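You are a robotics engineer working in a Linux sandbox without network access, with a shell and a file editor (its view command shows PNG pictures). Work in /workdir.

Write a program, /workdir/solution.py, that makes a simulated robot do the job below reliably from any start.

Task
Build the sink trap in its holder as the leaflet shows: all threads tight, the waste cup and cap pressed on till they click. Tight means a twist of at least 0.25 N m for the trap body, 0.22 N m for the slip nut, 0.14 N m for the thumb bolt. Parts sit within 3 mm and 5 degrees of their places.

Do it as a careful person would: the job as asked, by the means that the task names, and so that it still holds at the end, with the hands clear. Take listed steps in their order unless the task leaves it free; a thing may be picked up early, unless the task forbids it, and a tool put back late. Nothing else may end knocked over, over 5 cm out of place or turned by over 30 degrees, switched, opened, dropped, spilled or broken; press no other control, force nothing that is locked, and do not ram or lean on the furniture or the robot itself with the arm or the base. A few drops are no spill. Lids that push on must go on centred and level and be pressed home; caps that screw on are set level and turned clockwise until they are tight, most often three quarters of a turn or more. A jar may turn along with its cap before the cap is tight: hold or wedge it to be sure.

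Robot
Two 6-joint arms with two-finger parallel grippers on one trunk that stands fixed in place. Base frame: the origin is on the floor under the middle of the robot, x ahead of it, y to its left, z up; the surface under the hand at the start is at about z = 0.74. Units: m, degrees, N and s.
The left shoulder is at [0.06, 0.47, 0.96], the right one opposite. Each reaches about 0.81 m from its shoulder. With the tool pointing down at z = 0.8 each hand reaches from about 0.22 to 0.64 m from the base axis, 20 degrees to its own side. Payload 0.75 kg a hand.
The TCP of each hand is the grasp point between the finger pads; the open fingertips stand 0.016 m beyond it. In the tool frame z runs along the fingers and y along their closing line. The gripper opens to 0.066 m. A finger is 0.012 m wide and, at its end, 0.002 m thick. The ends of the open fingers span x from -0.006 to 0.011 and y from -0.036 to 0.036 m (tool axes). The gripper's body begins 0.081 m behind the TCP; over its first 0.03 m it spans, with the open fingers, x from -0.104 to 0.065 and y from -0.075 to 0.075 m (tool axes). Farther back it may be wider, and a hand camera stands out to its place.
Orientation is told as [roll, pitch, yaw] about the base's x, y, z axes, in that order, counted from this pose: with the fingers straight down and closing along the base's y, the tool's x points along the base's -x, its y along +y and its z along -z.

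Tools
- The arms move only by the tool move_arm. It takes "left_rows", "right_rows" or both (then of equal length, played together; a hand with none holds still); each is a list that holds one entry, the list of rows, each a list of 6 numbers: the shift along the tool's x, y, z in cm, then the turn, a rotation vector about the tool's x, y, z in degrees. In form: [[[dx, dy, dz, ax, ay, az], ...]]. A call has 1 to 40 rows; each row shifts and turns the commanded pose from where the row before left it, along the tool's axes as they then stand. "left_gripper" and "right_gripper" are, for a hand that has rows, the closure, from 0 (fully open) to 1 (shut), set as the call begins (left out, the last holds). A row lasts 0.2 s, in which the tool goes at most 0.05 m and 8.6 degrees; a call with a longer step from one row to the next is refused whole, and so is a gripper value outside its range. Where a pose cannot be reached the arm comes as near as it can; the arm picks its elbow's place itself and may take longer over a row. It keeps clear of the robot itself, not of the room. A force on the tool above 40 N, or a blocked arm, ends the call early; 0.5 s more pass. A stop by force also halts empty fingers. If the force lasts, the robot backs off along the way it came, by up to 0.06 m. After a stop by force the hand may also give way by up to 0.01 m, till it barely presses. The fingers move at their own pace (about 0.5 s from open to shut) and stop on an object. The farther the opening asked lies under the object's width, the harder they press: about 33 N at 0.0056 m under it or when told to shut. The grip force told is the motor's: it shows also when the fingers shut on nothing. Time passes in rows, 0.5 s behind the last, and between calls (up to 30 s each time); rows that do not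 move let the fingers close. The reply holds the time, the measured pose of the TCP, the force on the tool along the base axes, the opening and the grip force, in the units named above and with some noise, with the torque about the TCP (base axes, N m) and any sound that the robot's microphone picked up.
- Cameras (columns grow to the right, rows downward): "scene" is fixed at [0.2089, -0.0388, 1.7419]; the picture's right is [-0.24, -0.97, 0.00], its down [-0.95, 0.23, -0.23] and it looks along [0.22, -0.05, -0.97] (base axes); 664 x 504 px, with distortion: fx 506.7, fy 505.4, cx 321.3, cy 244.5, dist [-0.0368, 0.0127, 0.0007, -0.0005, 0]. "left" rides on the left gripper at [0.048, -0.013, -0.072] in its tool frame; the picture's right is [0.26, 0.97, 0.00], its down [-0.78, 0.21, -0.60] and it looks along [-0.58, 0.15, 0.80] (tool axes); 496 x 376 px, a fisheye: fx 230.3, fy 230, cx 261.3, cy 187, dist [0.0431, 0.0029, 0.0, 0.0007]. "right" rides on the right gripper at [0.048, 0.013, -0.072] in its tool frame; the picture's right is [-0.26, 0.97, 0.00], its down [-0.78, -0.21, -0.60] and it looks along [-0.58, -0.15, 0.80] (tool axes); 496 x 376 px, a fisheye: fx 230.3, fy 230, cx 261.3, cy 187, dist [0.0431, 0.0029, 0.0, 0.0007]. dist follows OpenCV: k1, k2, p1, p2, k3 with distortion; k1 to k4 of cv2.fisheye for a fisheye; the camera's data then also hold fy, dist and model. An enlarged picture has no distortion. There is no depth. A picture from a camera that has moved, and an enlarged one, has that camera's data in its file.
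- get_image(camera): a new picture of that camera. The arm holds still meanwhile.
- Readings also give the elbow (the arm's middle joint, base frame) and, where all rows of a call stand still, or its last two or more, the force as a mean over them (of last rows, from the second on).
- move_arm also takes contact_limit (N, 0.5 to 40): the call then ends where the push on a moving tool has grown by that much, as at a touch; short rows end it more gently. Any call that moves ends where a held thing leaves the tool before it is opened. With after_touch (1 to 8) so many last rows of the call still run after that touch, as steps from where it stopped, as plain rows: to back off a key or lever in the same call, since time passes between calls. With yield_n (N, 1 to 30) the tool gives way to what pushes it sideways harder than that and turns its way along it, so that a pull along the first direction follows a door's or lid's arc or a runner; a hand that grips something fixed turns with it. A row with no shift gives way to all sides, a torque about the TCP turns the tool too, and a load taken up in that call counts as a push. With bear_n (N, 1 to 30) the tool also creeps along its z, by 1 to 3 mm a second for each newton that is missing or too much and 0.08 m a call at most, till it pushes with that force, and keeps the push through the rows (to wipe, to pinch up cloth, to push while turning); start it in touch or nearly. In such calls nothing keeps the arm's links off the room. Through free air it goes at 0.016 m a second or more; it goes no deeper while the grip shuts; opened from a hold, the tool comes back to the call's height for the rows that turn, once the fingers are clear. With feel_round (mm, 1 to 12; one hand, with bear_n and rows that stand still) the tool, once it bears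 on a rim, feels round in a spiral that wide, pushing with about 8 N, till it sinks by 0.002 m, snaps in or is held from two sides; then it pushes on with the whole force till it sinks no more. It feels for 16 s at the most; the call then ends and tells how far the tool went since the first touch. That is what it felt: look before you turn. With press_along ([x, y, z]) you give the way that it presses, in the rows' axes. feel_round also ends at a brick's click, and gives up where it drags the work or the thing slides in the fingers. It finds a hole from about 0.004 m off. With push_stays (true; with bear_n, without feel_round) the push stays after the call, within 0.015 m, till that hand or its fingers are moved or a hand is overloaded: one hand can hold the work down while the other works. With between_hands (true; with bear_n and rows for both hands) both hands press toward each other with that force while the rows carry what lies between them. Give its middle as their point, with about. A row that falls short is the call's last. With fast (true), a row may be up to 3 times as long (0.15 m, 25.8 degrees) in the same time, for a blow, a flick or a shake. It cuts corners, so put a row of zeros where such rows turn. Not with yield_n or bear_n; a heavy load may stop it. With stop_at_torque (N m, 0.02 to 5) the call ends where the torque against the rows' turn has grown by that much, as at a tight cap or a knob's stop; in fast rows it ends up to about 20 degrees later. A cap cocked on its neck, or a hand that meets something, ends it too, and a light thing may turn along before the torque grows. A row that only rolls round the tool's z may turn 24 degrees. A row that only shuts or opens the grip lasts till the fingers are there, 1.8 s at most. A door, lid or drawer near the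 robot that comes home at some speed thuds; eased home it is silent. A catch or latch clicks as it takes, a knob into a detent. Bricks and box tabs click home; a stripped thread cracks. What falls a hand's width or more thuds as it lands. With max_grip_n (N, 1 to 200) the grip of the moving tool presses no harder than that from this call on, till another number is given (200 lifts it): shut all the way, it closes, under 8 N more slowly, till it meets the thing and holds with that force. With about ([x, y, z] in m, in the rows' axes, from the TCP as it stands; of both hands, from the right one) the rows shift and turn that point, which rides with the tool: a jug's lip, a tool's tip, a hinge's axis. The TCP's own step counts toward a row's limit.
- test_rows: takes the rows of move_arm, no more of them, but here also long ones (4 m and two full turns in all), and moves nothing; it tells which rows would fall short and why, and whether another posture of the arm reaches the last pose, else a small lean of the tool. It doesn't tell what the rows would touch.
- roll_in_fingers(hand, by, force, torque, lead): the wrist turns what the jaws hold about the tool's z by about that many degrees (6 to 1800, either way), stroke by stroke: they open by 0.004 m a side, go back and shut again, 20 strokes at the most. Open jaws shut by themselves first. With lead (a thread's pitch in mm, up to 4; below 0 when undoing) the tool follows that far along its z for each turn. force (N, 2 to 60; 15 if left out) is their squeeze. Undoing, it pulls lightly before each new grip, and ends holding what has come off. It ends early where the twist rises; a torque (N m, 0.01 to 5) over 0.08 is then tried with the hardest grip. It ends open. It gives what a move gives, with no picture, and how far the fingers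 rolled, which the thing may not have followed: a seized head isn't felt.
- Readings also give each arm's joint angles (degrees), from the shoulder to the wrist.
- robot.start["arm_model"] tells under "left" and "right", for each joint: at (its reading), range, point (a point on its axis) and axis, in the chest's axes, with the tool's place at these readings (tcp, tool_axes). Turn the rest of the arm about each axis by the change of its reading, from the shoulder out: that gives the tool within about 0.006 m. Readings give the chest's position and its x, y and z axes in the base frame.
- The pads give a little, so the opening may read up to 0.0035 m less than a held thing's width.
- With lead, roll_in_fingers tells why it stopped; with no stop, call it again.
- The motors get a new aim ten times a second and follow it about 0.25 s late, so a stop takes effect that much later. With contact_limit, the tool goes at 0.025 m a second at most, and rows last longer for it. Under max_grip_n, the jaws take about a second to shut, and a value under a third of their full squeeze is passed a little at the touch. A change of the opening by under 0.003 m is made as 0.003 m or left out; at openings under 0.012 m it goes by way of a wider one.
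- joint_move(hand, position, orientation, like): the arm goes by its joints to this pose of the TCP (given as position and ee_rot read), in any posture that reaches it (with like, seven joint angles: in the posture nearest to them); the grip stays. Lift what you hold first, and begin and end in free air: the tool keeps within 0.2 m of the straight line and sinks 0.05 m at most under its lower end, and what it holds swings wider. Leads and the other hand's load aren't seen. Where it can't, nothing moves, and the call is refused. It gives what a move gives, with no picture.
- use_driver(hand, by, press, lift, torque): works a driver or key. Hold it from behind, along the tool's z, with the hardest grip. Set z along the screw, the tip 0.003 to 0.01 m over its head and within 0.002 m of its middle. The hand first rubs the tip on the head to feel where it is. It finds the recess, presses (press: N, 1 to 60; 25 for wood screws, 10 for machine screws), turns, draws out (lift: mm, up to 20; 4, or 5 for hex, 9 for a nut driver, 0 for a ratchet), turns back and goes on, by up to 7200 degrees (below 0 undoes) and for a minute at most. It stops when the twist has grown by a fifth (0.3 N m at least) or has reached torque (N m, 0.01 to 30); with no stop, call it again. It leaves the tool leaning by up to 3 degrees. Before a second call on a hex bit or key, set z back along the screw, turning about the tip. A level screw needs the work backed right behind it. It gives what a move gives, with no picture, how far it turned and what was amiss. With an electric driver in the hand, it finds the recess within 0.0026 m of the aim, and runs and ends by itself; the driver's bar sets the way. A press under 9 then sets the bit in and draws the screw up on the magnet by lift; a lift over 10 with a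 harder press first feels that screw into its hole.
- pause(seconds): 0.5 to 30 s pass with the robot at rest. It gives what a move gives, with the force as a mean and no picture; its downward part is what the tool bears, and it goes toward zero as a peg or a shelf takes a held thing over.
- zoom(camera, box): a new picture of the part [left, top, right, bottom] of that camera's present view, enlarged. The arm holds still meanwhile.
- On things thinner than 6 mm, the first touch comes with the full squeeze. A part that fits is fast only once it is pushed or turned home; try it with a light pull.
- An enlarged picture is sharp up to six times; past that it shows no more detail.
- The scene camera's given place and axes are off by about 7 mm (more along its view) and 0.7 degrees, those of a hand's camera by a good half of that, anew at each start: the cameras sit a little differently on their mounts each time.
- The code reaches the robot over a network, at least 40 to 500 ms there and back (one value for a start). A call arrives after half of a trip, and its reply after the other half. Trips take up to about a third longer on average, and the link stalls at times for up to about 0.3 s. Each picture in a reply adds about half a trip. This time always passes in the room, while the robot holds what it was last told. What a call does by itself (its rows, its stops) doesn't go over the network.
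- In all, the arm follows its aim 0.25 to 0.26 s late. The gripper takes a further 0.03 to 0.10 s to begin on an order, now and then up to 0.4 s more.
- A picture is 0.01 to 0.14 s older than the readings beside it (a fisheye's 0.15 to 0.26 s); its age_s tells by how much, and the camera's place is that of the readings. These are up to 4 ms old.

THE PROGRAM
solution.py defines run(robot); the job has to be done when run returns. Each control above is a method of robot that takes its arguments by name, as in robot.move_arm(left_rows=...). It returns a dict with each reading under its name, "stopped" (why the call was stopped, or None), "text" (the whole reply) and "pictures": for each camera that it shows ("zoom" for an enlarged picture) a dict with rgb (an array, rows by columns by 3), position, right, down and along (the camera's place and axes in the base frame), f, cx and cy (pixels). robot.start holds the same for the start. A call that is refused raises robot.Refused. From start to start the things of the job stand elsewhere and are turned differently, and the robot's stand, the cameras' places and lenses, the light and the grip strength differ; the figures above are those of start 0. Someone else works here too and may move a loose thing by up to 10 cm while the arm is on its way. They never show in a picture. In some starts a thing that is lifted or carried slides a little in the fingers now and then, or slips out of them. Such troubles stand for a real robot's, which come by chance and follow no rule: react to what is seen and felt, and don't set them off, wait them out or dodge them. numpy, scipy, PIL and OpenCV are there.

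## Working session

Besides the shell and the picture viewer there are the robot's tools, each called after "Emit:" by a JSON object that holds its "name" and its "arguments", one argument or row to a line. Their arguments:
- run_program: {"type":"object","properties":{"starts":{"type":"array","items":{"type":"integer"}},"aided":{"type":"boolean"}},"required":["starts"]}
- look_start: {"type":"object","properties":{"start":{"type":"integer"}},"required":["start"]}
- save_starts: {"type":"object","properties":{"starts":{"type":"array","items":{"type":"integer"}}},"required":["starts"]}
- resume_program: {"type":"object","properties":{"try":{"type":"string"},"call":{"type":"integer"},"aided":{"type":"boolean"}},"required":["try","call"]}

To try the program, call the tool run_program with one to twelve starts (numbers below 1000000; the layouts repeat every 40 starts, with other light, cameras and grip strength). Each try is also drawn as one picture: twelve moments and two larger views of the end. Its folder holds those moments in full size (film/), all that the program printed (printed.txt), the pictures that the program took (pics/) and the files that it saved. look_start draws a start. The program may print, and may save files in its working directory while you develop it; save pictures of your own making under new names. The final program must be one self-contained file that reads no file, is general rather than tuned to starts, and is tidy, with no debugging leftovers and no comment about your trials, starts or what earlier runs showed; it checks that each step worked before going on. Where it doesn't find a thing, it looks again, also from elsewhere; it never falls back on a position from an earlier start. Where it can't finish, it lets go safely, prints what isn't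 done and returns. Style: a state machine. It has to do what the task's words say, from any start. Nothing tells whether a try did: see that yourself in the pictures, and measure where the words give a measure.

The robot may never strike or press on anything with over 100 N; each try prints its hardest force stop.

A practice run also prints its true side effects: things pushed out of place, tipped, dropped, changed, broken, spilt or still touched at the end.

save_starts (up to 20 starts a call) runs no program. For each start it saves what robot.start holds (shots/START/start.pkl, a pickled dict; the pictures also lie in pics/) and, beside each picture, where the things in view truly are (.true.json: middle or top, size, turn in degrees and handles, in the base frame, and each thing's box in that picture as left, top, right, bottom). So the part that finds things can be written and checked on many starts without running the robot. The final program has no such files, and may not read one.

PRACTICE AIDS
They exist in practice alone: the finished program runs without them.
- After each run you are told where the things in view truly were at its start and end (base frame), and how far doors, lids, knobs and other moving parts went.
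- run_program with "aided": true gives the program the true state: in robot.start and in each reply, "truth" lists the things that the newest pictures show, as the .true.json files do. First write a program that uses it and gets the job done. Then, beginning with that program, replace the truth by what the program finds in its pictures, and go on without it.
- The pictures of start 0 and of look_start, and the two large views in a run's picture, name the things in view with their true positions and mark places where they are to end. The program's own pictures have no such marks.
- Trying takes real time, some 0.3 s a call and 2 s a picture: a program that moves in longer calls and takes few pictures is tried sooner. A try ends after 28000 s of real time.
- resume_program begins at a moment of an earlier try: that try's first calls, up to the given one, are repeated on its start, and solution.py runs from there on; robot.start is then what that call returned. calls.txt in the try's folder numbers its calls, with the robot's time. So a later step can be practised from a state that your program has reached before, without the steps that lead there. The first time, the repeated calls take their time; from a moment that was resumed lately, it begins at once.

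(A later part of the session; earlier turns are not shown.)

View /tmp/m.png

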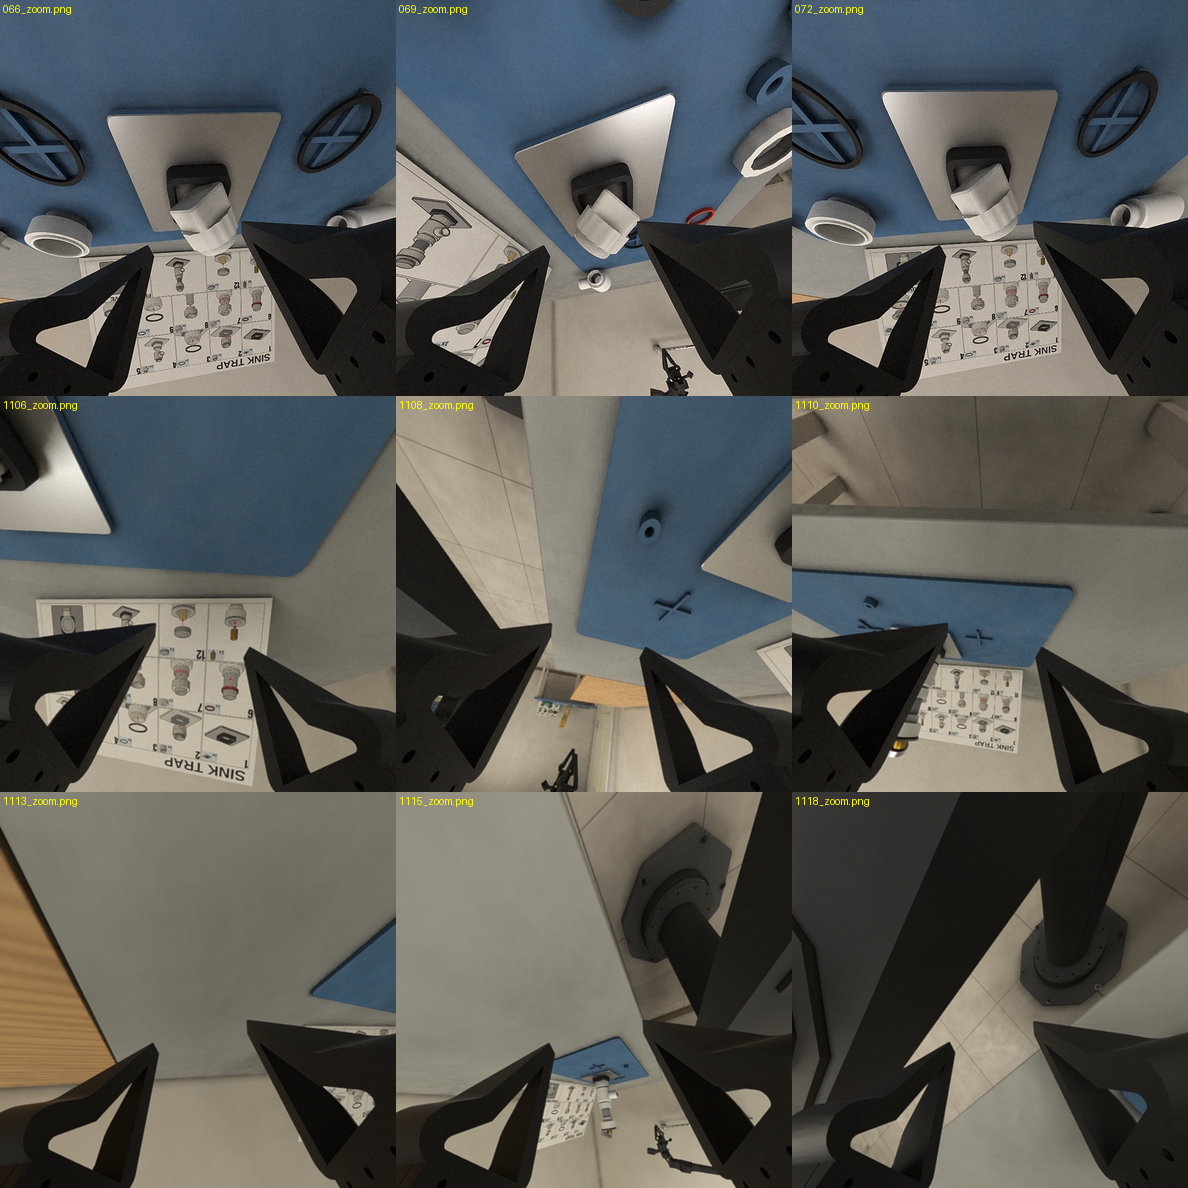

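```bash
cd /workdir; cat src/i_hands.py
```

```text
# ------------------------------------------------------------------------------------------- hands

EMPTY_WIDTH = 0.8 * MM
HOVER = 30  # mm over the trap's mouth at which a part arrives
SINKING_PLAY = 2.7  # mm by which the sticking joints may leave a free hand too high
NUDGES = np.array([(0, 0), (0, 0), (1.6, 0), (-1.6, 0), (0, 1.2), (0, -1.2), (3.2, 0), (-3.2, 0)]) * MM
THREAD_PUSH = np.r_[0, 0, 0, -3 * UP]
TURN_STEP = 7 * DEG
PRESS_FORCES = (8, 14, 20, 24, 27)


@dataclass
class Progress:
    """What has happened so far to the part that is being put in."""
    setbacks: int = 0
    searches: int = 0
    replans: int = 0
    stagings: int = 0
    clearings: int = 0
    turned: float = 0.0
    tightenings: int = 0
    pokes: int = 0
    clicked: bool = False

    @property
    def fast(self):
        """Whether the part can no longer be lifted off the trap."""
        return self.clicked or self.turned > np.pi


class Hands:
    """The moves that the steps are made of."""

    def __init__(self, link, world):
        self.link, self.world = link, world
        self.arms = [Arm(link, side) for side in SHOULDERS]
        self.planner = Planner(world, self.arms)
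        self.parkings = {arm.side: parking(arm, View.of(link.robot.start["pictures"]["scene"]).eye)
                         for arm in self.arms}

    # Getting about and looking

    def other(self, arm):
        return self.arms[1 - self.arms.index(arm)]

    def go(self, arm, tool, opening=None):
        arm.travel(self.planner.route(arm, arm.solve(tool), max(arm.width, opening or 0)), opening=opening)

    def park(self, arm, out_of_sight=False):
        posture = self.parkings[arm.side][out_of_sight]
        if abs(arm.joints - posture).max() > 5 * DEG:
            arm.travel(self.planner.route(arm, posture, arm.width))

    def look(self, arm, focus=None, doubt=()):
        return look(arm.picture(), arm, self.other(arm), self.world, focus, doubt)

    def finds(self, arm, thing, doubt, leniency):
        """Whether a look shows a loose thing. The farther it seems to be off, the clearer it has to show."""
        before, fit = thing.pose, self.look(arm, thing, doubt)
        quality = fit.quality([thing])
        if quality < SURE_FIT:
            quality = fit_afresh(fit.view, self.world, thing, quality, [arm.gripper()])
        surprise = min(norm((thing.pose - before)[:3, 3]) / (12 * MM), 1)
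        return quality > max(0.6 + 0.14 * surprise - leniency, FAIR_FIT)

    def look_at_trap(self, arm, focus=None, doubt=()):
        fit = self.look(arm, focus, doubt)
        built = [thing for thing in self.world.trap if thing is not focus]
        if fit.quality([self.world.holder, *built]) < POOR_FIT or (len(built) > 2 and fit.quality(built) < FAIR_FIT):
            raise Setback("the trap is not where it was")
        return fit

    def face(self, point, distances, arms):
        """Brings one of the arms' cameras over a point, with the other arm out of the way. Gives that arm."""
        arm, tool = self.planner.viewpoint(point, distances, arms)
        self.park(self.other(arm))
        self.go(arm, tool, None if arm.load else FULL_OPENING)
        return arm

    def take_bearings(self, arm, scatter):
        """A first look at the holder and the board, from a safe distance."""
        point = self.world.holder.pose[:3, 3] + np.r_[RANDOM.normal(0, scatter, 2), 0]
        self.face(point + UP * (self.world.top_near(point) - point[2]) / 2, (0.13, 0.17, 0.21), [arm])
        if not (arm.calibrated or arm.load):
            arm.calibrate()
        self.look_at_trap(arm)

    def release(self, arm, opening):
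        arm.let_go(opening)
        arm.load = None
        arm.glide(self.planner.way_out(arm), free=False)

    def get_clear(self):
        """Opens the hands that carry nothing and draws them back from the work, the upper one first."""
        for arm in sorted(self.arms, key=lambda arm: -arm.pad[2]):
            if arm.load and arm.width > EMPTY_WIDTH:
                arm.glide(self.planner.way_out(arm), free=False)
            elif arm.load or arm.pad[2] < self.world.top_near(arm.pad) + 20 * MM:
                self.release(arm, min(arm.width + 16 * MM, FULL_OPENING))
        self.world.steadied = False

    def sighting(self, arm, thing, doubt, expected):
        """The pose in which a look shows the trap's newest part, or None. Other parts' rims can pass for its edges."""
        world, part = self.world, PARTS[thing.name]
        fit, blockers = self.look_at_trap(arm, thing, doubt), [arm.gripper(), *world.trap[:-1]]
        if part.toppled:
            pose = best_rival(fit.view, thing, part.toppled_poses(world.axis(but=thing)), blockers, (3, 1.5), lead=3)
            if pose is not thing.pose and shows_colour(fit.view, part, pose, blockers):
                return pose
        bars = (GOOD_FIT, FAIR_FIT) if shows_colour(fit.view, part, thing.pose, blockers) else (np.inf, SURE_FIT)
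        return thing.pose if fit.quality([thing]) > bars[expected] else None

    def examine(self, arm, part):
        """Looks up to three times for the part in the trap; `arm` may be looking at it already.

        Gives whether most looks show it to sit right, and its pose, which is None if it is not there.
        A part that no hand has put there takes one look more.
        """
        world, known, right, wrong = self.world, self.world.in_trap(part), [], []
        level, yaw = (world.levels[part.name], yaw_of(known.pose)) if known else (part.seat * MM, 0.0)
        try:
            for attempt, doubt in enumerate(((2, 1, 2), (5, 2, 4), (10, 4, 8))):
                world.put_in_trap(part, level, yaw)
                thing = world.in_trap(part)
                if attempt or not arm:
                    point = part.middle(thing.pose)[:3, 3] + RANDOM.normal(0, 8 * MM, 3)
                    arm = self.face(point, (0.07, 0.1, 0.13), self.arms)
                pose = self.sighting(arm, thing, doubt, expected=bool(known))
                if pose is not None:
                    (right if part.sits_right(inverse(world.axis(but=thing)) @ pose, level) else wrong).append(pose)
                if len(right) > len(wrong) + (not known):
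                    known, yaw = thing, yaw_of(pose)
                    return True, pose
            return False, [None, *right, *wrong][-1]
        finally:
            world.take_from_trap(part)
            if known:
                world.put_in_trap(part, level, yaw)

    # Carrying

    def check_load(self, arm, view, least_fit=FAIR_FIT, lead=0.0):
        if arm.width < EMPTY_WIDTH:
            raise Setback("it has left the fingers")
        if fit_load(view, arm, self.world, lead) < least_fit:
            raise Setback("it does not sit in the fingers as it should")

    def close_in(self, arm, tool):
        """Brings the open fingers round what they are to hold."""
        for _ in range(2):
            arm.settle(backed(tool, 12 * MM), 1.5 * MM, tries=3)
            arm.settle(tool, MM, tries=4, free=False)
            if arm.miss(tool) < 1.8 * MM:
                break

    def lift(self, arm, thing, grip):
        """Shuts the fingers on a loose part, gently at first so that it cannot shoot out, and lifts it."""
        arm.squeeze(0, force=6, rows=6)
        arm.squeeze(0, rows=3)
        width = arm.width
        if not grip.holds(width):
            self.release(arm, grip.opening)
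            del self.world.loose[thing.name]
            raise Setback(f"the fingers closed to {width / MM:.0f} mm on it")
        arm.load = Thing(thing.name, thing.shape, inverse(arm.tool) @ self.world.loose.pop(thing.name).pose)
        arm.glide(self.planner.way_out(arm))
        self.check_load(arm, arm.picture())

    def put_down(self, arm, part, rest):
        self.go(arm, raised(rest, 35 * MM) @ inverse(arm.load.pose))
        for height in (12 * MM, -0.5 * MM):
            view = arm.picture()
            with suppress(Setback):
                look(view, arm, self.other(arm), self.world)
            self.check_load(arm, view, least_fit=0)
            arm.settle(raised(rest, height) @ inverse(arm.load.pose), 1.2 * MM, tries=3, free=height > 0)
        self.world.note_loose(part, self.world.rested(part, arm.carried().pose, 15))
        self.release(arm, min(arm.width + 16 * MM, FULL_OPENING))

    def align(self, arm, goal, tolerance):
        """Moves and looks in turn till the load is seen to be at its goal, which each look renews."""
        for _ in range(3):
            arm.settle(goal(), tolerance, tries=3)
            self.check_load(arm, self.look_at_trap(arm).view, lead=PARTS[arm.load.name].sliding_lead)
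            if arm.miss(goal()) < 2 * tolerance:
                break
        arm.settle(goal(), tolerance, tries=4)

    def sinks_to(self, arm, tool, within=SINKING_PLAY):
        """Lowers the load, and tells whether it got there, give or take some millimetres."""
        for _ in range(3):
            arm.glide(tool, step=4 * MM, free=False)
            short = (arm.pad[2] - apply(tool, PAD)[2]) / MM
            if short < SINKING_PLAY:
                break
        return short < within

    def enter(self, arm, part, spin):
        """Brings the load over the trap and lowers it as far as it goes without force.

        Where it catches, it is tried again with a nudge along or across the hand's heading.
        """
        def tool(level, nudge=(0, 0)):
            pose = self.world.axis() @ shift(z=level * MM) @ rz(spin) @ inverse(arm.load.pose)
            return shift(*(nudge[0] * np.cross(pose[:3, 1], UP) + nudge[1] * pose[:3, 1])) @ pose

        self.go(arm, tool(part.mouth + HOVER))
        self.align(arm, partial(tool, part.mouth + HOVER), 4 * MM)
        for nudge in NUDGES:
            self.align(arm, partial(tool, part.mouth + 12), 1.5 * MM)
            self.align(arm, partial(tool, part.mouth + 4, nudge), 0.7 * MM)
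            levels = np.arange(part.mouth - 5, part.entry + 1.5, -12)
            if (all(self.sinks_to(arm, tool(level, nudge)) for level in levels)
                    and self.sinks_to(arm, tool(part.entry, nudge), max((part.mouth - part.entry) / 2, 4.5))):
                return
        raise Setback("it does not go in")

    # Pressing and screwing

    def press(self, arm, part, progress):
        """Pushes down harder and harder till the part clicks or the fingers slide."""
        height = arm.pad[2]
        for force in PRESS_FORCES:
            arm.push_down(force)
            progress.clicked = any("snap" in sound or "click" in sound for sound in self.link.sounds)
            if progress.clicked:
                self.world.put_in_trap(part, part.seat * MM, 0.0)
            if progress.clicked or height - arm.pad[2] > 9 * MM:
                break

    def reach_in(self, arm, tool, opening):
        """Brings the fingers to a pose on the trap, which each look renews."""
        self.go(arm, backed(tool(), STAND_OFF), opening)
        self.look_at_trap(arm)
        arm.glide(backed(tool(), 28 * MM))
        self.look_at_trap(arm)
        self.close_in(arm, tool())

    def poke(self, part, progress):
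        """Presses a part that sits loosely in the trap home with the fingertips."""
        def tool():
            return self.world.axis() @ shift(z=part.entry * MM + 4 * MM) @ held

        ways = [(arm, held) for arm in self.arms for held in grasps(part, part.poke)]
        costs = [self.planner.entering_costs(arm, part, held[None], part.poke.width * MM) for arm, held in ways]
        best = np.argmin([cost.min() for _, cost in costs])
        (arm, held), (spins, cost) = ways[best], costs[best]
        held = rz(spins[cost.argmin()]) @ held
        self.park(self.other(arm))
        self.reach_in(arm, tool, part.poke.width * MM)
        arm.glide(raised(tool(), -6 * MM), free=False)
        self.press(arm, part, progress)
        progress.pokes += 1
        arm.send([arm.aim_for(arm.joints)] * 3)
        arm.glide(raised(tool(), 8 * MM), free=False)
        self.release(arm, FULL_OPENING)
        return arm

    def centre(self, part):
        """Shuts the fingers gently round a ring that hangs askew, from three sides, so that it drops into place."""
        def tool(turn=0.0):
            held = part.poke.tool(sweep.start - turn, sweep.pitch, sweep.flip)
            return self.world.axis() @ shift(z=part.seat * MM) @ held

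        sweep = self.planner.sweep(self.arms, part, part.poke)
        arm = sweep.arm
        self.park(self.other(arm))
        self.reach_in(arm, tool, FULL_OPENING)
        for turn in np.linspace(0, min(sweep.span, np.pi / 2), 3):
            arm.settle(tool(turn), 1.2 * MM, tries=3, free=False)
            arm.squeeze(0, force=8, rows=6)
            arm.let_go(FULL_OPENING)
        self.release(arm, FULL_OPENING)
        return arm

    def start_thread(self, arm, part, progress):
        """Gives the part that the fingers hold on its thread a first turn."""
        axis, turns = self.world.axis(), np.arange(6) * TURN_STEP
        arm.push_down(3)
        path = arm.solve(axis @ rz(-turns) @ inverse(axis) @ arm.tool)
        reach = np.cumprod(np.isfinite(strain(path[1:]))).sum()
        arm.follow(path[:reach + 1], wrench=THREAD_PUSH)
        self.run_down(part, progress, turns[reach])

    def steady(self, arm, held):
        """Takes hold of the waste cup, so that it cannot turn."""
        self.reach_in(arm, lambda: self.world.axis() @ held, FULL_OPENING)
        arm.squeeze(0, rows=5)
        self.world.steadied = True
        if not PARTS["waste cup"].grips[1].holds(arm.width):
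            raise Setback("the helping hand has no hold on the waste cup")

    def run_down(self, part, progress, turn):
        """Notes that a part went farther down its thread."""
        progress.turned += turn
        share = min(progress.turned / (part.turns * 2 * np.pi), 1)
        yaw = yaw_of(self.world.in_trap(part).pose) - turn
        self.world.put_in_trap(part, (part.entry + (part.seat - part.entry) * share) * MM, yaw)

    def tighten(self, part, sweep, progress):
        """Turns a part clockwise, stroke by stroke, and tells whether its twist has grown well beyond tight.

        The joints' friction shows in the twist, so a first stroke with open fingers learns it at each heading.
        While the thread runs free the grip is so light that it would slip; near the end the hand turns by steps.
        """
        arm, grip = sweep.arm, part.grips[0]
        turns = np.linspace(0, sweep.span, int(sweep.span / TURN_STEP) + 2)
        every, end, twists = list(range(1, len(turns))), part.turns * 2 * np.pi, []

        def tool(turn=0.0):
            level = self.world.axis() @ shift(z=self.world.levels[part.name])
            return level @ grip.tool(sweep.start - turn, sweep.pitch, sweep.flip)

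        def stroke(stops, height=0.0):
            """Turns the hand from stop to stop, and yields each with the twist felt there."""
            path = arm.solve(raised(tool(turns), height))
            for last, stop in zip((0, *stops), stops):
                arm.follow(path[last + 1:stop + 1], wrench=THREAD_PUSH)
                yield stop, arm.twist_felt

        self.reach_in(arm, lambda: raised(tool(), 5 * MM), grip.opening)
        friction, stop = dict(stroke(every, 5 * MM)), every[-1]
        for count in range(int((max(end - progress.turned, end / 2) + 4 * np.pi) / sweep.span)):
            arm.follow(arm.solve(raised(tool(turns[stop - 1::-1]), 2 * MM)))
            if count % 2 == 0:
                self.look_at_trap(arm, self.world.in_trap(part), (0.2, 0.4, 1.0))
            arm.settle(tool(), 1.2 * MM, tries=3, free=False)
            stepping = progress.turned + sweep.span > end or sum(twists[-1:]) > 0.6 * part.tight
            arm.squeeze(0, 200 if stepping else 3 * part.tight / grip.width / MM, rows=5)
            if not grip.holds(arm.width):
                raise Setback(f"the fingers closed to {arm.width / MM:.0f} mm on it")
            for stop, twist in stroke(every if stepping else every[-1:]):
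                twists.append(twist - friction[stop])
                if is_tight(twists, part.tight):
                    break
            arm.let_go(grip.opening)
            self.run_down(part, progress, turns[stop])
            if is_tight(twists, part.tight):
                break
        self.release(arm, grip.opening)
        return is_tight(twists, part.tight)


def is_tight(twists, tight):
    """Whether the twist has gone well beyond tight, or has stayed high while the hardest grip slips.

    It is read with the hand at rest, when it has eased from its peak.
    """
    bars = {1: max(tight + 0.12, 0.3), 3: tight + 0.07, 8: tight + 0.02, 36: 0.7 * tight}
    return any(len(twists) >= count and np.mean(twists[-count:]) > least for count, least in bars.items())
```

```bash
cd /workdir; cat src/f_seeing.py src/g_looking.py
```

```text
# ------------------------------------------------------------------------------------------ seeing

WORK_AREA = np.array([(-0.26, -0.40), (0.22, 0.42)])  # corners about the holder's place on the board
SCENE_CAMERA_DOUBT = (0.45, (4.5, 4.5, 9))


def stitched_view(link, corners, resolution=0.6 * MM):
    """Enlarged pictures from the scene camera, joined into one view that covers the corners."""
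    plain = View.of(link.robot.start["pictures"]["scene"])
    along = corners.mean(0) - plain.eye
    zoom = np.clip(norm(along) / resolution / plain.focal, 1, 5.5)
    right = unit(np.cross(along, np.cross(corners[1] - corners[0], along)))
    pose = shift(*plain.eye)
    pose[:3, :3] = np.c_[right, np.cross(unit(along), right), unit(along)]
    span = View(plain.rgb, zoom * plain.focal, (0, 0), pose).pixels(corners)
    width, height = np.minimum(np.ptp(span, axis=0), 2200).astype(int)
    view = View(np.zeros((height, width, 3), np.uint8), zoom * plain.focal, -span.min(0), pose)
    wanted = cv2.convexHull(plain.pixels(corners).astype(np.float32))
    first, last = np.maximum(wanted.min((0, 1)), 0), np.minimum(wanted.max((0, 1)), plain.size)
    size = plain.size / zoom
    counts = np.ceil((last - first) / (0.92 * size)).astype(int)
    deepest = np.zeros((height, width), np.uint8)
    for index in np.ndindex(*counts):
        corner = np.clip(first + (last - first) * (np.array(index) + 0.5) / counts - size / 2, 0, plain.size - size)
        box = corner + size * np.array([(0, 0), (1, 0), (1, 1), (0, 1)])
        if cv2.intersectConvexConvex(wanted, box.astype(np.float32))[0] > 0.02 * size.prod():
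            tile = link.zoom("scene", [*box[0], *box[2]])
            warp = partial(cv2.warpPerspective, M=view.projection @ inverse(tile.projection), dsize=(width, height))
            rows, columns = (np.minimum(np.arange(n), np.arange(n)[::-1]) for n in tile.rgb.shape[:2])
            depth = warp(np.minimum(np.minimum.outer(rows, columns), 255).astype(np.uint8))
            view.rgb[depth > deepest] = warp(tile.rgb, flags=cv2.INTER_CUBIC)[depth > deepest]
            deepest = np.maximum(deepest, depth)
    return view


def blue_board(view):
    """The board's rough pose, from the largest blue patch."""
    count, labels, stats, _ = cv2.connectedComponentsWithStats(view.masks["blue"].astype(np.uint8))
    if count < 2:
        raise Setback("the blue board is not in sight")
    patch = view.on_level(np.argwhere(labels == 1 + stats[1:, cv2.CC_STAT_AREA].argmax())[:, ::-1], BOARD_TOP)
    corners = cv2.boxPoints(cv2.minAreaRect(patch[:, :2].astype(np.float32))).astype(float)
    x, y = min(corners[1] - corners[0], corners[2] - corners[1], key=norm)
    return shift(*corners.mean(0), BOARD_TOP) @ rz(np.arctan(y / x)) @ shift(x=-np.mean(BOARD_OUTLINE[:2]) * MM)


def best_fit(fits, enough, rating=Fit.quality):
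    """The best of the fits; they are made one by one until one is good enough."""
    best = None
    for fit in fits:
        if best is None or rating(fit) > rating(best):
            best = fit
        if rating(best) > enough:
            break
    return best


def fit_alone(view, things, blockers, freedoms, starts=((0, 0),), scale=1.0):
    """Fits things in a view whose camera is known: where they are, then by coarse searches from the starts."""
    def fits():
        yield Fit(view, things, blockers, freedoms).refine()
        for start in starts:
            fit = Fit(view, things, blockers, freedoms)
            fit.state[0, 3:5] = start
            fit.hunt(0, rounds=6, spacing=9, scale=scale)
            yield fit.refine()
    return best_fit(fits(), SURE_FIT)


def grid(xs, ys):
    """All pairs, those nearest to the origin first."""
    pairs = np.stack(np.meshgrid(xs, ys), -1).reshape(-1, 2)
    return pairs[np.argsort(norm(pairs), kind="stable")]


def locate_board(view, world):
    """Fits the board in a scene view. The first such fit also mends the camera's pose, for this view and later ones.

    Each fault of the camera comes with the slide of the board that keeps its middle in place in the picture.
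    """
    board, first = world.board, world.scene_mending is None
    mending = np.eye(4) if first else world.scene_mending
    view.pose = mending @ view.pose
    ray = board.pose[:3, 3] - view.eye
    faults = lever(ray) @ Freedom.within([], view.pose, *(SCENE_CAMERA_DOUBT if first else (0.01, 0.1))).root
    slides = np.outer(ray / ray[2], faults[5]) - faults[3:]
    freedoms = [Freedom([board], board.pose[:3, 3], faults + np.vstack([0 * slides, slides])),
                Freedom.within([board], board.pose, (0, 0, 2), (10, 10, 0))]

    def fits():
        for blur in (6, 4, 4, 3, 3, 2, 2, 1):
            fit = Fit(view, [board], [], freedoms)
            for k, scale in ((1, 1.0), (0, 1.5), (1, 0.3)):
                fit.hunt(k, rounds=5, spacing=20, scale=scale)
            yield fit.refine(blur).refine(blur / 2).refine().refine()

    fit = best_fit(fits(), 1)
    if fit.quality() < FAIR_FIT:
        raise Setback("the board's outline is not clear")
    seen, found = fit.placed(board), shift(*slides @ fit.state[0]) @ fit.placed(board, slice(1, None))
    board.pose, world.scene_mending = found, found @ inverse(seen) @ mending
    view.pose = found @ inverse(seen) @ view.pose


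def locate_holder(view, world):
    """Fits the holder, and moves what stands in it along."""
    world.straighten()
    holder = world.holder
    fit = fit_alone(view, [holder], world.trap, [Freedom.within([holder], holder.pose, (0, 0, 2), (4, 4, 0))])
    if fit.quality() < GOOD_FIT:
        anywhere = Freedom.within([holder, *world.trap], holder.pose, (0, 0, 25), (40, 40, 0))
        fit = best_fit([fit, fit_alone(view, [holder], world.trap, [anywhere], grid(*[range(-3, 4)] * 2), 0.6)], 1)
    if fit.quality() < FAIR_FIT:
        raise Setback("the holder is not in sight")
    motion = fit.motion(holder)
    for thing in (holder, *world.trap):
        thing.pose = motion @ thing.pose


def locate_leaflet(view, world):
    """Fits the leaflet that leans behind the board; unseen, it is taken to be right at the board's edge."""
    world.leaflet.pose = world.board.pose @ LEAFLET_PLACE
    behind = Freedom.within([world.leaflet], shift(*world.leaflet.pose[:3, 3]), (0.3, 1, 8), (25, 25, 1))
    fit = fit_alone(view, [world.leaflet], [], [behind], grid([0], range(-5, 6)), 0.7)
    world.leaflet.pose = fit.placed(world.leaflet) if fit.quality() > FAIR_FIT else shift(-0.03) @ world.leaflet.pose


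def rest_turns(part, any_way):
    """The orientations in which a part is usually found, or all in which it can rest."""
    count = 32 if part.height > 60 * MM else 16
    yaws = rz(circle(count))
    turns = list(yaws[:count // part.sides:2] if part.sides else yaws[:1]) if part.stands or any_way else []
    if part.height < 25 * MM and (part.joining != "drop" or any_way):
        turns += list(rz(circle(6)) @ ry(17 * DEG))
    if any_way and not part.reversible:
        turns += [turn @ rx(np.pi) for turn in turns]
    for roll in part.lying or ((0,) if any_way and part.height > 15 * MM else ()):
        for lean in (90, 106, 78) if any_way or part.height > 60 * MM else (90,):
            distinct = count // 2 if part.reversible else count
            turns += list(yaws[:distinct] @ ry(lean * DEG) @ rz(roll * DEG))
    return grounded(part, turns)


def grounded(part, turns):
    """Poses of the part, turned in these ways, with its middle over the origin and its lowest point at 0."""
    centred = np.array(turns) @ shift(z=-part.height / 2)
    return raised(centred, -apply(centred, part.shape.skin)[..., 2].min(1))


def free_spots(view, world, part, area, blockers):
    """Points on the ground in an area where the view shows edges and the part's colour, and nothing known."""
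    pixel = norm(apply(world.board.pose, np.r_[area.mean(0), 0]) - view.eye) / view.focal
    window = int(norm(np.subtract(*part.shape.bounds)) / pixel)
    busy, tinted = (cv2.blur(image.astype(np.float32), (window, window))
                    for image in (view.edge_map[0], view.masks[part.colour]))
    spots = np.mgrid[area[0, 0]:area[1, 0]:4 * pixel, area[0, 1]:area[1, 1]:4 * pixel].reshape(2, -1).T
    spots = apply(world.board.pose, np.c_[spots, np.zeros(len(spots))])
    spots = spots[spots[:, 0] > TABLE_FRONT]
    spots[:, 2] = world.ground_level(spots, fittings=False)
    middles = spots + UP * min(part.height / 2, 25 * MM)
    seen = view.pixels(middles)
    places = view.index(seen)
    likely = np.flatnonzero(view.shows(seen, window / 4) & (busy.take(places, mode="clip") > 1.2 / window)
                            & (tinted.take(places, mode="clip") > 0.04))
    likely = likely[~hidden(middles[likely], view.eye, blockers)]
    likely = likely[(clearance(spots[likely] + 8 * MM * UP, 0, solids(world)) > 0)
                    & (norm(spots[likely] - world.holder.pose[:3, 3]) > 40 * MM)]
    return spots[likely], pixel


def scan(view, world, part, area, blockers, any_way):
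    """Slides the part's outline over an area of the table; gives the likeliest poses, the best first."""
    spots, pixel = free_spots(view, world, part, area, blockers)
    size = max(0.115 * pixel * view.focal, 30 * MM)
    cells = np.floor((spots[:, :2] - spots[:, :2].min(0, initial=1)) / size) @ (1, 1000)
    turns, layer, found = rest_turns(part, any_way), 20 * MM, []
    for cell in np.unique(cells):
        members = spots[cells == cell]
        middle = np.argmin(norm(members - members.mean(0)))
        moves = np.array([view.index(view.pixels(members + (k + 0.5) * layer * UP)) for k in range(6)])
        moves -= moves[:, middle, None]
        for turn in turns:
            pose = shift(*members[middle]) @ turn
            points, tangents, _ = outline(view, [Thing(part.name, part.shape, pose)], [], 8 * MM / pixel)
            edges, core = (view.index(view.pixels(p))[:, None] + moves[((p - members[middle]) @ UP / layer).astype(int)]
                           for p in (points, apply(pose, part.shape.core[::2])))
            score = view.closeness(edges, view.normals(points, tangents), 7) - 0.4 * len(points)
            score[view.masks[part.colour].take(core, mode="clip").mean(0) < 0.35] = 0
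            for _ in range(2):
                best = score.argmax()
                if score[best] > 0:
                    found.append((score[best], shift(*members[best]) @ turn))
                score[(abs(members - members[best]) < 25 * MM).all(1)] = 0
    return [pose for _, pose in sorted(found, key=lambda entry: -entry[0])]


def fit_loose(view, world, part, pose, blockers):
    """Fits a loose part from a rough pose; gives evidence, quality and pose.

    A level rest is believed sooner than a leaning one, above all where there is no step to lean on.
    """
    thing, found = Thing(part.name, part.shape, pose), [(0.0, 0.0, pose)]
    for lean, starts, belief in ((8, [(0, 0)], 0.0), (6, [], 0.93), (0.7, [], 1.0)):
        thing.pose = world.rested(part, thing.pose, level_within=4 if lean > 1 else 35)
        fit = fit_alone(view, [thing], blockers, part_freedoms(thing, lean, 2.5), starts)
        thing.pose = fit.placed(thing)
        if fit.quality() < POOR_FIT:
            break
        if lean > 1 and np.ptp(world.ground_level(apply(thing.pose, part.shape.skin))) < MM:
            belief *= 0.8
        if shows_colour(view, part, thing.pose, blockers):
            found.append((belief * fit.evidence(), min(fit.quality(), fit.weakest() + 0.1), thing.pose))
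    return max(found, key=itemgetter(0))


def shows_colour(view, part, pose, blockers):
    """Whether most of the part is in sight, and has its colour there."""
    core = apply(pose, part.shape.core)
    seen = core[view.shows(view.pixels(core)) & ~hidden(core, view.eye, blockers)]
    return len(seen) > 0.4 * len(core) and view.masks[part.colour].take(view.index(view.pixels(seen))).mean() > 0.45


def part_freedoms(thing, lean, slide, rise=None):
    """A part may lean, turn, slide and rise a little (degrees and millimetres), and spin about its own axis."""
    middle = PARTS[thing.name].middle(thing.pose)
    return [Freedom.within([thing], shift(*middle[:3, 3]), (lean, lean, 7), (slide, slide, rise or 0.6 + lean / 10)),
            Freedom.within([thing], middle, (0, 0, 6), 0)]


def solids(world):
    """The known parts, as far as they keep another one from being there or from being seen."""
    return [Thing(thing.name, thing.shape.filled, thing.pose) for thing in (*world.loose.values(), *world.trap)]


def is_new(view, world, part, pose):
    """Whether a part in this pose would be neither within nor behind the known ones."""
    core = apply(pose, part.shape.core)
    return np.mean(clearance(core, 0, solids(world)) < 0) < 0.2 and hidden(core, view.eye, solids(world)).mean() < 0.55


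def may_be_drawn(view, world, part, pose):
    """Whether a part in this pose would show against the leaflet, whose drawings can pass for it."""
    return hidden(2 * apply(pose, part.shape.core) - view.eye, view.eye, [world.leaflet]).mean() > 0.3


def forget_moved(view, world):
    """Forgets the loose parts that are gone from their places, as far as these are in sight."""
    standing = [world.holder, *world.trap]
    for name, thing in list(world.loose.items()):
        in_sight = hidden(apply(thing.pose, thing.shape.core), view.eye, standing).mean() < 0.3
        if in_sight and fit_loose(view, world, PARTS[name], thing.pose, standing)[1] < GOOD_FIT:
            del world.loose[name]


def find_part(view, world, part, area, blockers, any_way):
    """The quality and the pose of the best fit of a part in an area, apart from all that is known.

    A place gets more tries where the fits so far are neither poor nor sure.
    """
    blockers = [world.leaflet, world.holder, *blockers, *solids(world)]
    tried, best = [], (0.0, 0.0, None)
    for pose in scan(view, world, part, area, blockers, any_way):
        middle = part.middle(pose)[:3, 3]
        if any_way and may_be_drawn(view, world, part, pose):
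            continue
        here = [quality for other, quality in tried if norm(middle - other) < 20 * MM]
        if len(here) < 2 + 2 * any_way + 3 * (FAIR_FIT < max(here, default=0) < SURE_FIT):
            found = fit_loose(view, world, part, pose, blockers)
            tried.append((middle, found[1]))
            if found[0] > best[0] and is_new(view, world, part, found[2]):
                best = found
        if len(tried) == 15 + 6 * any_way or (len(tried) > 3 and best[1] > SURE_FIT):
            break
    return best[1:]


def find_parts(view, world, parts, area, blockers=()):
    """Notes the parts that a view shows as loose. The clearest fits have the first choice of a place.

    The cap has the last choice, since its plain outline also fits the necks of other parts.
    """
    first = [part for part in parts if part.shape is not WASTE_CAP and len(parts) > 1]
    rounds = ((first, False, SURE_FIT), (first, False, 0.7), (parts, False, 0.7), (parts, True, 0.7))
    for wanted, any_way, bar in rounds:
        missing = [part for part in wanted if part.name not in world.loose]
        found = [(*find_part(view, world, part, area, blockers, any_way), part) for part in missing]
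        for quality, pose, part in sorted(found, key=itemgetter(0), reverse=True):
            if quality > bar and is_new(view, world, part, pose):
                world.note_loose(part, world.foot_first(part, pose))


def clearance(points, radii, things, enough=40 * MM):
    """For each ball (or point) the gap to the nearest of the things; wider gaps count as `enough`."""
    flat, radii = points.reshape(-1, 3), np.broadcast_to(radii, points.shape[:-1]).ravel()
    gaps = np.full(len(flat), enough)
    for thing in things:
        local, (low, high) = apply(inverse(thing.pose), flat), thing.shape.bounds
        x, y, z = np.maximum(low - local, local - high).T
        near = np.flatnonzero(np.maximum(np.maximum(x, y), z) - radii < gaps)
        gaps[near] = np.minimum(gaps[near], thing.shape.distance(local[near]) - radii[near])
    return gaps.reshape(points.shape[:-1])


# ----------------------------------------------------------------------------- the hand's own view

def look(view, arm, other_arm, world, focus=None, doubt=()):
    """Finds the hand camera against the board and all on it, and fits the focus within its doubt.

    Gives the fit, which tells how well each thing showed.
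    """
    world.straighten()
    slopes, camera_doubt = arm.camera_doubt()
    standing = [world.holder, *world.trap]
    loose = [thing for thing in world.loose.values() if thing is focus or view.shows(view.pixels(thing.pose[:3, 3]))]
    things = [world.board, *standing, *loose]
    blockers = [arm.gripper(), other_arm.gripper()] + ([arm.carried()] if arm.load else [])
    freedoms = [Freedom(things, view.eye, np.linalg.cholesky(camera_doubt)),
                Freedom.within(standing, world.holder.pose, (0, 0, 0.3), (0.5, 0.5, 0))]
    for swaying, play in ((world.trap, 0.7), (world.trap[3:], 0.2)):
        if swaying:
            freedoms.append(Freedom.within(swaying, swaying[0].pose, (0.4, 0.4, 2), (play, play, 0.3)))
    freedoms += [part_freedoms(thing, 3, 2.5)[0] for thing in loose if thing is not focus]
    if focus:
        freedoms += part_freedoms(focus, *doubt)

    def fits():
        for scale in (1.0, 1.0, 1.6, 2.5):
            fit = Fit(view, things, blockers, freedoms)
            fit.hunt(0, scale=scale)
            if focus:
                fit.hunt(len(freedoms) - 2, rounds=5, spacing=8, scale=scale)
            yield fit.refine()

    fit = best_fit(fits(), GOOD_FIT, lambda one: (one.quality() + one.quality([focus] if focus else None)) / 2)
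    if max(fit.quality(), fit.quality([thing for thing in things if thing is not focus])) < FAIR_FIT:
        if len(fit.owners) < 60 and not focus:
            return fit
        arm.lose_bearings()
        raise Setback(f"the {arm.side} hand's camera does not see what it should")
    root = freedoms[0].root
    camera = inverse(fit.motion(world.board)) @ view.pose
    arm.correct(camera, root @ fit.spread[:6, :6] @ root.T, slopes, camera_doubt)
    view.pose = arm.tool @ arm.mount
    found = [focus] if fit.quality([focus]) > FAIR_FIT else []
    for thing, pose in [(thing, fit.placed(thing, slice(1, None))) for thing in standing + found]:
        thing.pose = pose
    for thing in found:
        rivals, others = PARTS[thing.name].rivals(thing.pose), [one for one in standing + loose if one is not thing]
        thing.pose = best_rival(view, thing, rivals, blockers + others, (1, 0.7), lead=2.9 + 0.36 * len(rivals))
    arm.has_bearings = True
    return fit


def best_rival(view, thing, rivals, blockers, play, lead):
    """The thing's pose, or the best of its rivals if that one leads by more evidence than chance would give it."""
    guesses = [Thing(thing.name, thing.shape, pose) for pose in (thing.pose, *rivals)]
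    fits = [Fit(view, [guess], blockers, part_freedoms(guess, *play)).refine() for guess in guesses]
    best = np.argmax([fit.evidence() - lead * (k > 0) for k, fit in enumerate(fits)])
    return fits[best].placed(guesses[best]) if best else thing.pose


def fit_afresh(view, world, thing, quality, blockers):
    """Seeks a loose thing round its place as if it were unknown, and keeps a clearly better fit. Gives the quality."""
    part = PARTS[thing.name]
    near = world.area_round(part.middle(thing.pose)[:3, 3], 15 * MM)
    fresh_quality, pose = find_part(view, world.without(thing), part, near, blockers, any_way=False)
    if fresh_quality < quality + 0.06:
        return quality
    thing.pose = world.foot_first(part, pose)
    return fresh_quality


def fit_load(view, arm, world, lead=0.0):
    """Finds how the part sits in the fingers, in which it may have slid or swung. Gives the fit's quality.

    With a lead, a new pose has to have that much more evidence than the old one.
    """
    carried, blockers = arm.carried(), [arm.gripper(), *world.trap]
    spin = part_freedoms(carried, 0, 0)[1]

    def fits():
        for scale in (1, 2, 2, 4, 4):
            play = Freedom.within([carried], arm.tool @ shift(*PAD), (2, 4 * scale, 2), (1.5 * scale, 1, 1.5 * scale))
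            fit = Fit(view, [carried], blockers, [play, spin])
            fit.hunt(0, rounds=4 + scale, spacing=7)
            yield fit.refine()

    def rating(fit):
        return fit.quality() - 0.005 * norm((fit.placed(carried) - carried.pose)[:3, 3]) / MM

    fit = best_fit(fits(), SURE_FIT, rating)
    if lead:
        unmoved = Fit(view, [carried], blockers, [spin]).refine()
        fit = fit if fit.evidence() > unmoved.evidence() + lead else unmoved
    if fit.quality() > FAIR_FIT:
        arm.load.pose = inverse(arm.tool) @ fit.placed(carried)
    return fit.quality()
```

```bash
cd /workdir; cat src/j_job.py
```

```text
# --------------------------------------------------------------------------------------------- job

MOST_SETBACKS = 9  # for one part


class Job:
    """The state machine. Each state is a method that returns the next one, or None at the end."""

    def __init__(self, robot):
        self.link, self.world = Link(robot), World()
        self.hands = Hands(self.link, self.world)
        self.planner = self.hands.planner
        self.todo, self.progress = list(STEPS), Progress()
        self.board_found = False
        self.pick = None
        self.arm = None  # the one that last worked at the trap and still looks at it

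    @property
    def part(self):
        return self.todo[0]

    def run(self, state):
        while state:
            try:
                state = state()
            except Exception as setback:  # whatever went wrong, the hands have to get clear and try again
                print(f"{self.part.name if self.todo else 'at the end'}: {setback}")
                self.progress.setbacks += 1
                state = self.recover if self.progress.setbacks <= MOST_SETBACKS and self.todo else self.give_up

    def prepare(self):
        """Takes both arms off the board, and finds how their cameras sit."""
        for arm in self.hands.arms:
            arm.jump(self.hands.parkings[arm.side][0])
            arm.calibrate()
        return self.survey

    def survey(self):
        """Finds the board, the holder, the leaflet and the loose parts with the scene camera."""
        world, area, first = self.world, self.search_area(), self.world.scene_mending is None
        for arm in self.hands.arms:
            if first:
                arm.travel([self.hands.parkings[arm.side][1]])
            else:
                self.hands.park(arm, out_of_sight=True)
        if not self.board_found:
            size = View.of(self.link.robot.start["pictures"]["scene"]).size
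            world.board.pose = blue_board(self.link.zoom("scene", (0, 0, *size)))
        corners = np.array([(x, y, z) for z, x, y in product((0, 0.08), area[:, 0], area[::-1, 1])])
        view, self.board_found = stitched_view(self.link, apply(world.board.pose, corners)), False
        locate_board(view, world)
        self.board_found = True
        if first:
            world.holder.pose = world.board.pose
            locate_leaflet(view, world)
        locate_holder(view, world)
        forget_moved(view, world)
        find_parts(view, world, self.unplaced(), area)
        world.sort_rings()
        if self.progress.setbacks % 3 == 2:  # the scene camera may be misled, so the hands' cameras get a turn
            world.loose.pop(self.part.name, None)
        return self.plan

    def search_area(self):
        return WORK_AREA + np.array([(-0.02, -0.08), (0.02, 0.08)]) * min(self.progress.searches, 2)

    def unplaced(self):
        elsewhere = [thing.name for thing in (*self.world.trap, *(arm.load for arm in self.hands.arms if arm.load))]
        return [part for part in self.todo if part.name not in elsewhere]

    def spot(self, arm, part, point, reach):
        """Looks for a part round a point with a hand's camera, and tells whether it is there."""
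        near = np.clip(self.world.area_round(point, reach), *self.search_area())
        find_parts(arm.picture(), self.world, [part], near, [arm.gripper()])
        return part.name in self.world.loose

    def search(self):
        """Looks for the part with the hands' cameras: where it was last seen, then all over the table.

        A ring that stays lost is replaced by the other one, and sought again when that one's turn comes.
        """
        area, last = self.search_area(), self.world.last_loose.get(self.part.name)
        twins = [thing for thing in self.world.loose.values() if thing.shape is self.part.shape]
        if twins and self.progress.searches > 1:
            self.world.note_loose(self.part, self.world.loose.pop(twins[0].name).pose)
            return self.plan
        self.progress.searches += 1
        spots = grid(np.linspace(*area[:, 0], 5)[1::2], np.linspace(*area[:, 1], 9)[1::2])
        points = list(apply(self.world.board.pose, np.c_[RANDOM.normal(spots, 15 * MM), np.zeros(len(spots))]))
        for point in ([last.pose[:3, 3]] if last else []) + points:
            with suppress(Setback):
                if self.spot(self.hands.face(point, (0.14, 0.2, 0.26), self.hands.arms), self.part, point, 0.16):
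                    return self.plan
        raise Setback("it is nowhere to be seen")

    def plan(self):
        """Decides how to go on with the part."""
        for arm in self.hands.arms:
            if not arm.has_bearings:
                self.hands.take_bearings(arm, 10 * MM * self.progress.setbacks)
        if self.pick and self.pick.arm.load:
            well_held = fit_load(self.pick.arm.picture(), self.pick.arm, self.world) > FAIR_FIT
            return self.insert if well_held and self.progress.setbacks % 2 and self.pick.rest is None else self.stage
        if self.part.name not in self.world.loose:
            return self.inspect
        self.pick = self.planner.pick(self.part, 1.5 * self.progress.setbacks, self.progress.stagings)
        return self.take if self.pick else self.make_room

    def make_room(self):
        """No hand gets at the part, so the neighbour that is in the way has to go elsewhere."""
        self.progress.clearings += 1
        self.pick = self.planner.clearing(self.part) if self.progress.clearings < 7 else None
        if not self.pick:
            raise Setback("no hand can take it from where it lies")
        return self.take

    def take(self):
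        """Homes in on a part, grips it and lifts it. If it lies otherwise than it seemed, plans anew."""
        pick, arm = self.pick, self.pick.arm
        thing, held = self.world.loose[pick.part.name], inverse(pick.pose) @ pick.tool
        thing.pose, self.arm = pick.pose, None
        planned_cost = self.planner.cost_of(pick, pick.tool)
        self.hands.park(self.hands.other(arm))
        self.hands.go(arm, backed(pick.tool, STAND_OFF), pick.grip.opening)
        for doubt, distance in (((8, 3), 28 * MM), ((3, 1.5), None)):
            if not self.hands.finds(arm, thing, doubt, leniency=0.03 * self.progress.setbacks):
                return self.look_around
            tool = spun_like(thing.pose, pick.pose) @ held
            cost = self.planner.cost_of(pick, tool)
            if (cost > planned_cost + 2 or norm((tool - pick.tool)[:3, 3]) > 15 * MM) and self.progress.replans < 3:
                self.progress.replans += 1
                arm.glide(backed(pick.tool, STAND_OFF))
                return self.plan
            if not np.isfinite(cost):
                raise Setback("the hand cannot get at it")
            if distance:
                arm.glide(backed(tool, distance))
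        self.hands.close_in(arm, tool)
        self.hands.lift(arm, thing, pick.grip)
        self.progress.replans = 0
        return self.insert if pick.rest is None else self.stage

    def look_around(self):
        """The part is not where it was. The scene camera gets the first try to find it, the hand's the next."""
        arm, part = self.pick.arm, self.pick.part
        point = self.world.loose.pop(part.name).pose[:3, 3]
        arm.glide(backed(self.pick.tool, STAND_OFF))
        self.progress.replans += 1
        if self.progress.setbacks and self.progress.replans < 6 and self.spot(arm, part, point, 0.08):
            return self.plan
        raise Setback("it is not where it was")

    def stage(self):
        """Puts a part down where it can be taken in a better way, or where it is out of the way."""
        arm, part = self.pick.arm, self.pick.part
        self.hands.park(self.hands.other(arm))
        self.hands.put_down(arm, part, self.planner.put_down(arm, part, self.pick.rest))
        self.progress.stagings += part is self.part
        if self.progress.stagings > 3:
            raise Setback("it has been put down too often")
        return self.plan

    def insert(self):
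        """Brings the part into the trap; a thread gets its first turn and a push fit its push."""
        part, arm = self.part, self.pick.arm
        spins, costs = self.planner.entering_costs(arm, part, inverse(arm.load.pose)[None], arm.width, LEEWAY)
        turned_wrongly = part.sides == 1 and costs.argmin() > 0
        if not np.isfinite(costs.min()) or (turned_wrongly and self.progress.stagings < 3):
            return self.stage
        self.hands.park(self.hands.other(arm))
        self.link.sounds.clear()
        self.hands.enter(arm, part, spins[costs.argmin()])
        level = part.seat if part.joining in ("set", "drop") else part.entry
        self.world.put_in_trap(part, level * MM, yaw_of(arm.carried().pose))
        arm.load, self.progress.turned = None, 0.0
        if part.joining == "screw":
            self.hands.start_thread(arm, part, self.progress)
        elif part.joining == "press":
            self.hands.press(arm, part, self.progress)
        self.hands.release(arm, self.pick.grip.opening)
        self.arm = arm
        return self.inspect

    def inspect(self):
        """Looks how the part sits in the trap, and decides what is left to do with it."""
        part, world, progress = self.part, self.world, self.progress
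        was_put_in, arm, self.arm = world.in_trap(part), self.arm, None
        sits_right, pose = self.hands.examine(arm, part)
        if pose is None and not was_put_in:
            return self.search
        hangs = part.joining == "drop" and pose is not None and not sits_right
        if hangs and progress.pokes < 2 and norm(apply(inverse(world.axis()), pose[:3, 3])[:2]) < 5 * MM:
            return self.centre
        if not (sits_right or progress.fast):
            world.take_from_trap(part)
            if pose is not None:
                world.note_loose(part, pose)
        if not (sits_right or (progress.fast and progress.setbacks > 1)):
            raise Setback("it is not seen to sit right")
        home = sits_right and pose[2, 3] - BOARD_TOP < (part.entry + part.seat) / 2 * MM
        if part.joining == "screw" and progress.tightenings < (1 if home else 2):
            return self.screw
        if part.joining == "press" and not (progress.clicked or (home and progress.pokes > 1)):
            return self.press
        return self.tick_off

    def screw(self):
        part, hands = self.part, self.hands
        if part.steadied:
            sweep, helper, held = self.planner.steadying(part)
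            hands.park(sweep.arm)
            hands.steady(helper, held)
        else:
            sweep = self.planner.sweep(hands.arms, part, part.grips[0])
            hands.park(hands.other(sweep.arm))
        tight = hands.tighten(part, sweep, self.progress)
        self.progress.tightenings += tight
        if part.steadied:
            hands.release(helper, FULL_OPENING)
            self.world.steadied = False
        if not tight:
            raise Setback("it does not get tight")
        self.arm = sweep.arm
        return self.inspect

    def press(self):
        self.arm = self.hands.poke(self.part, self.progress)
        if not self.progress.clicked:
            raise Setback("it does not click")
        return self.inspect

    def centre(self):
        self.world.put_in_trap(self.part, self.part.seat * MM, 0.0)
        self.progress.pokes += 1
        self.arm = self.hands.centre(self.part)
        return self.inspect

    def tick_off(self):
        """Notes that the part is in its place, and turns to the next one."""
        part, self.progress = self.todo.pop(0), Progress()
        self.world.put_in_trap(part, part.seat * MM, yaw_of(self.world.in_trap(part).pose))
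        print(f"{part.name}: done")
        if not self.todo:
            return self.finish
        return self.plan if self.part.name in self.world.loose else self.survey

    def recover(self):
        """Brings the hands into free air and begins again with a look at everything."""
        self.arm = None
        self.hands.get_clear()
        return self.survey

    def finish(self):
        for arm in self.hands.arms:
            self.hands.park(arm)
        print("The sink trap is built.")

    def give_up(self):
        """Puts down what a hand holds, gets clear and says what is left."""
        for action in (self.hands.get_clear, self.unload, *(partial(self.hands.park, arm) for arm in self.hands.arms)):
            with suppress(Exception):
                action()
        print("Not done:", ", ".join(part.name for part in self.todo) or "taking the arms back")

    def unload(self):
        if self.pick and self.pick.arm.load:
            self.stage()


def run(robot):
    job = Job(robot)
    job.run(job.prepare)
```

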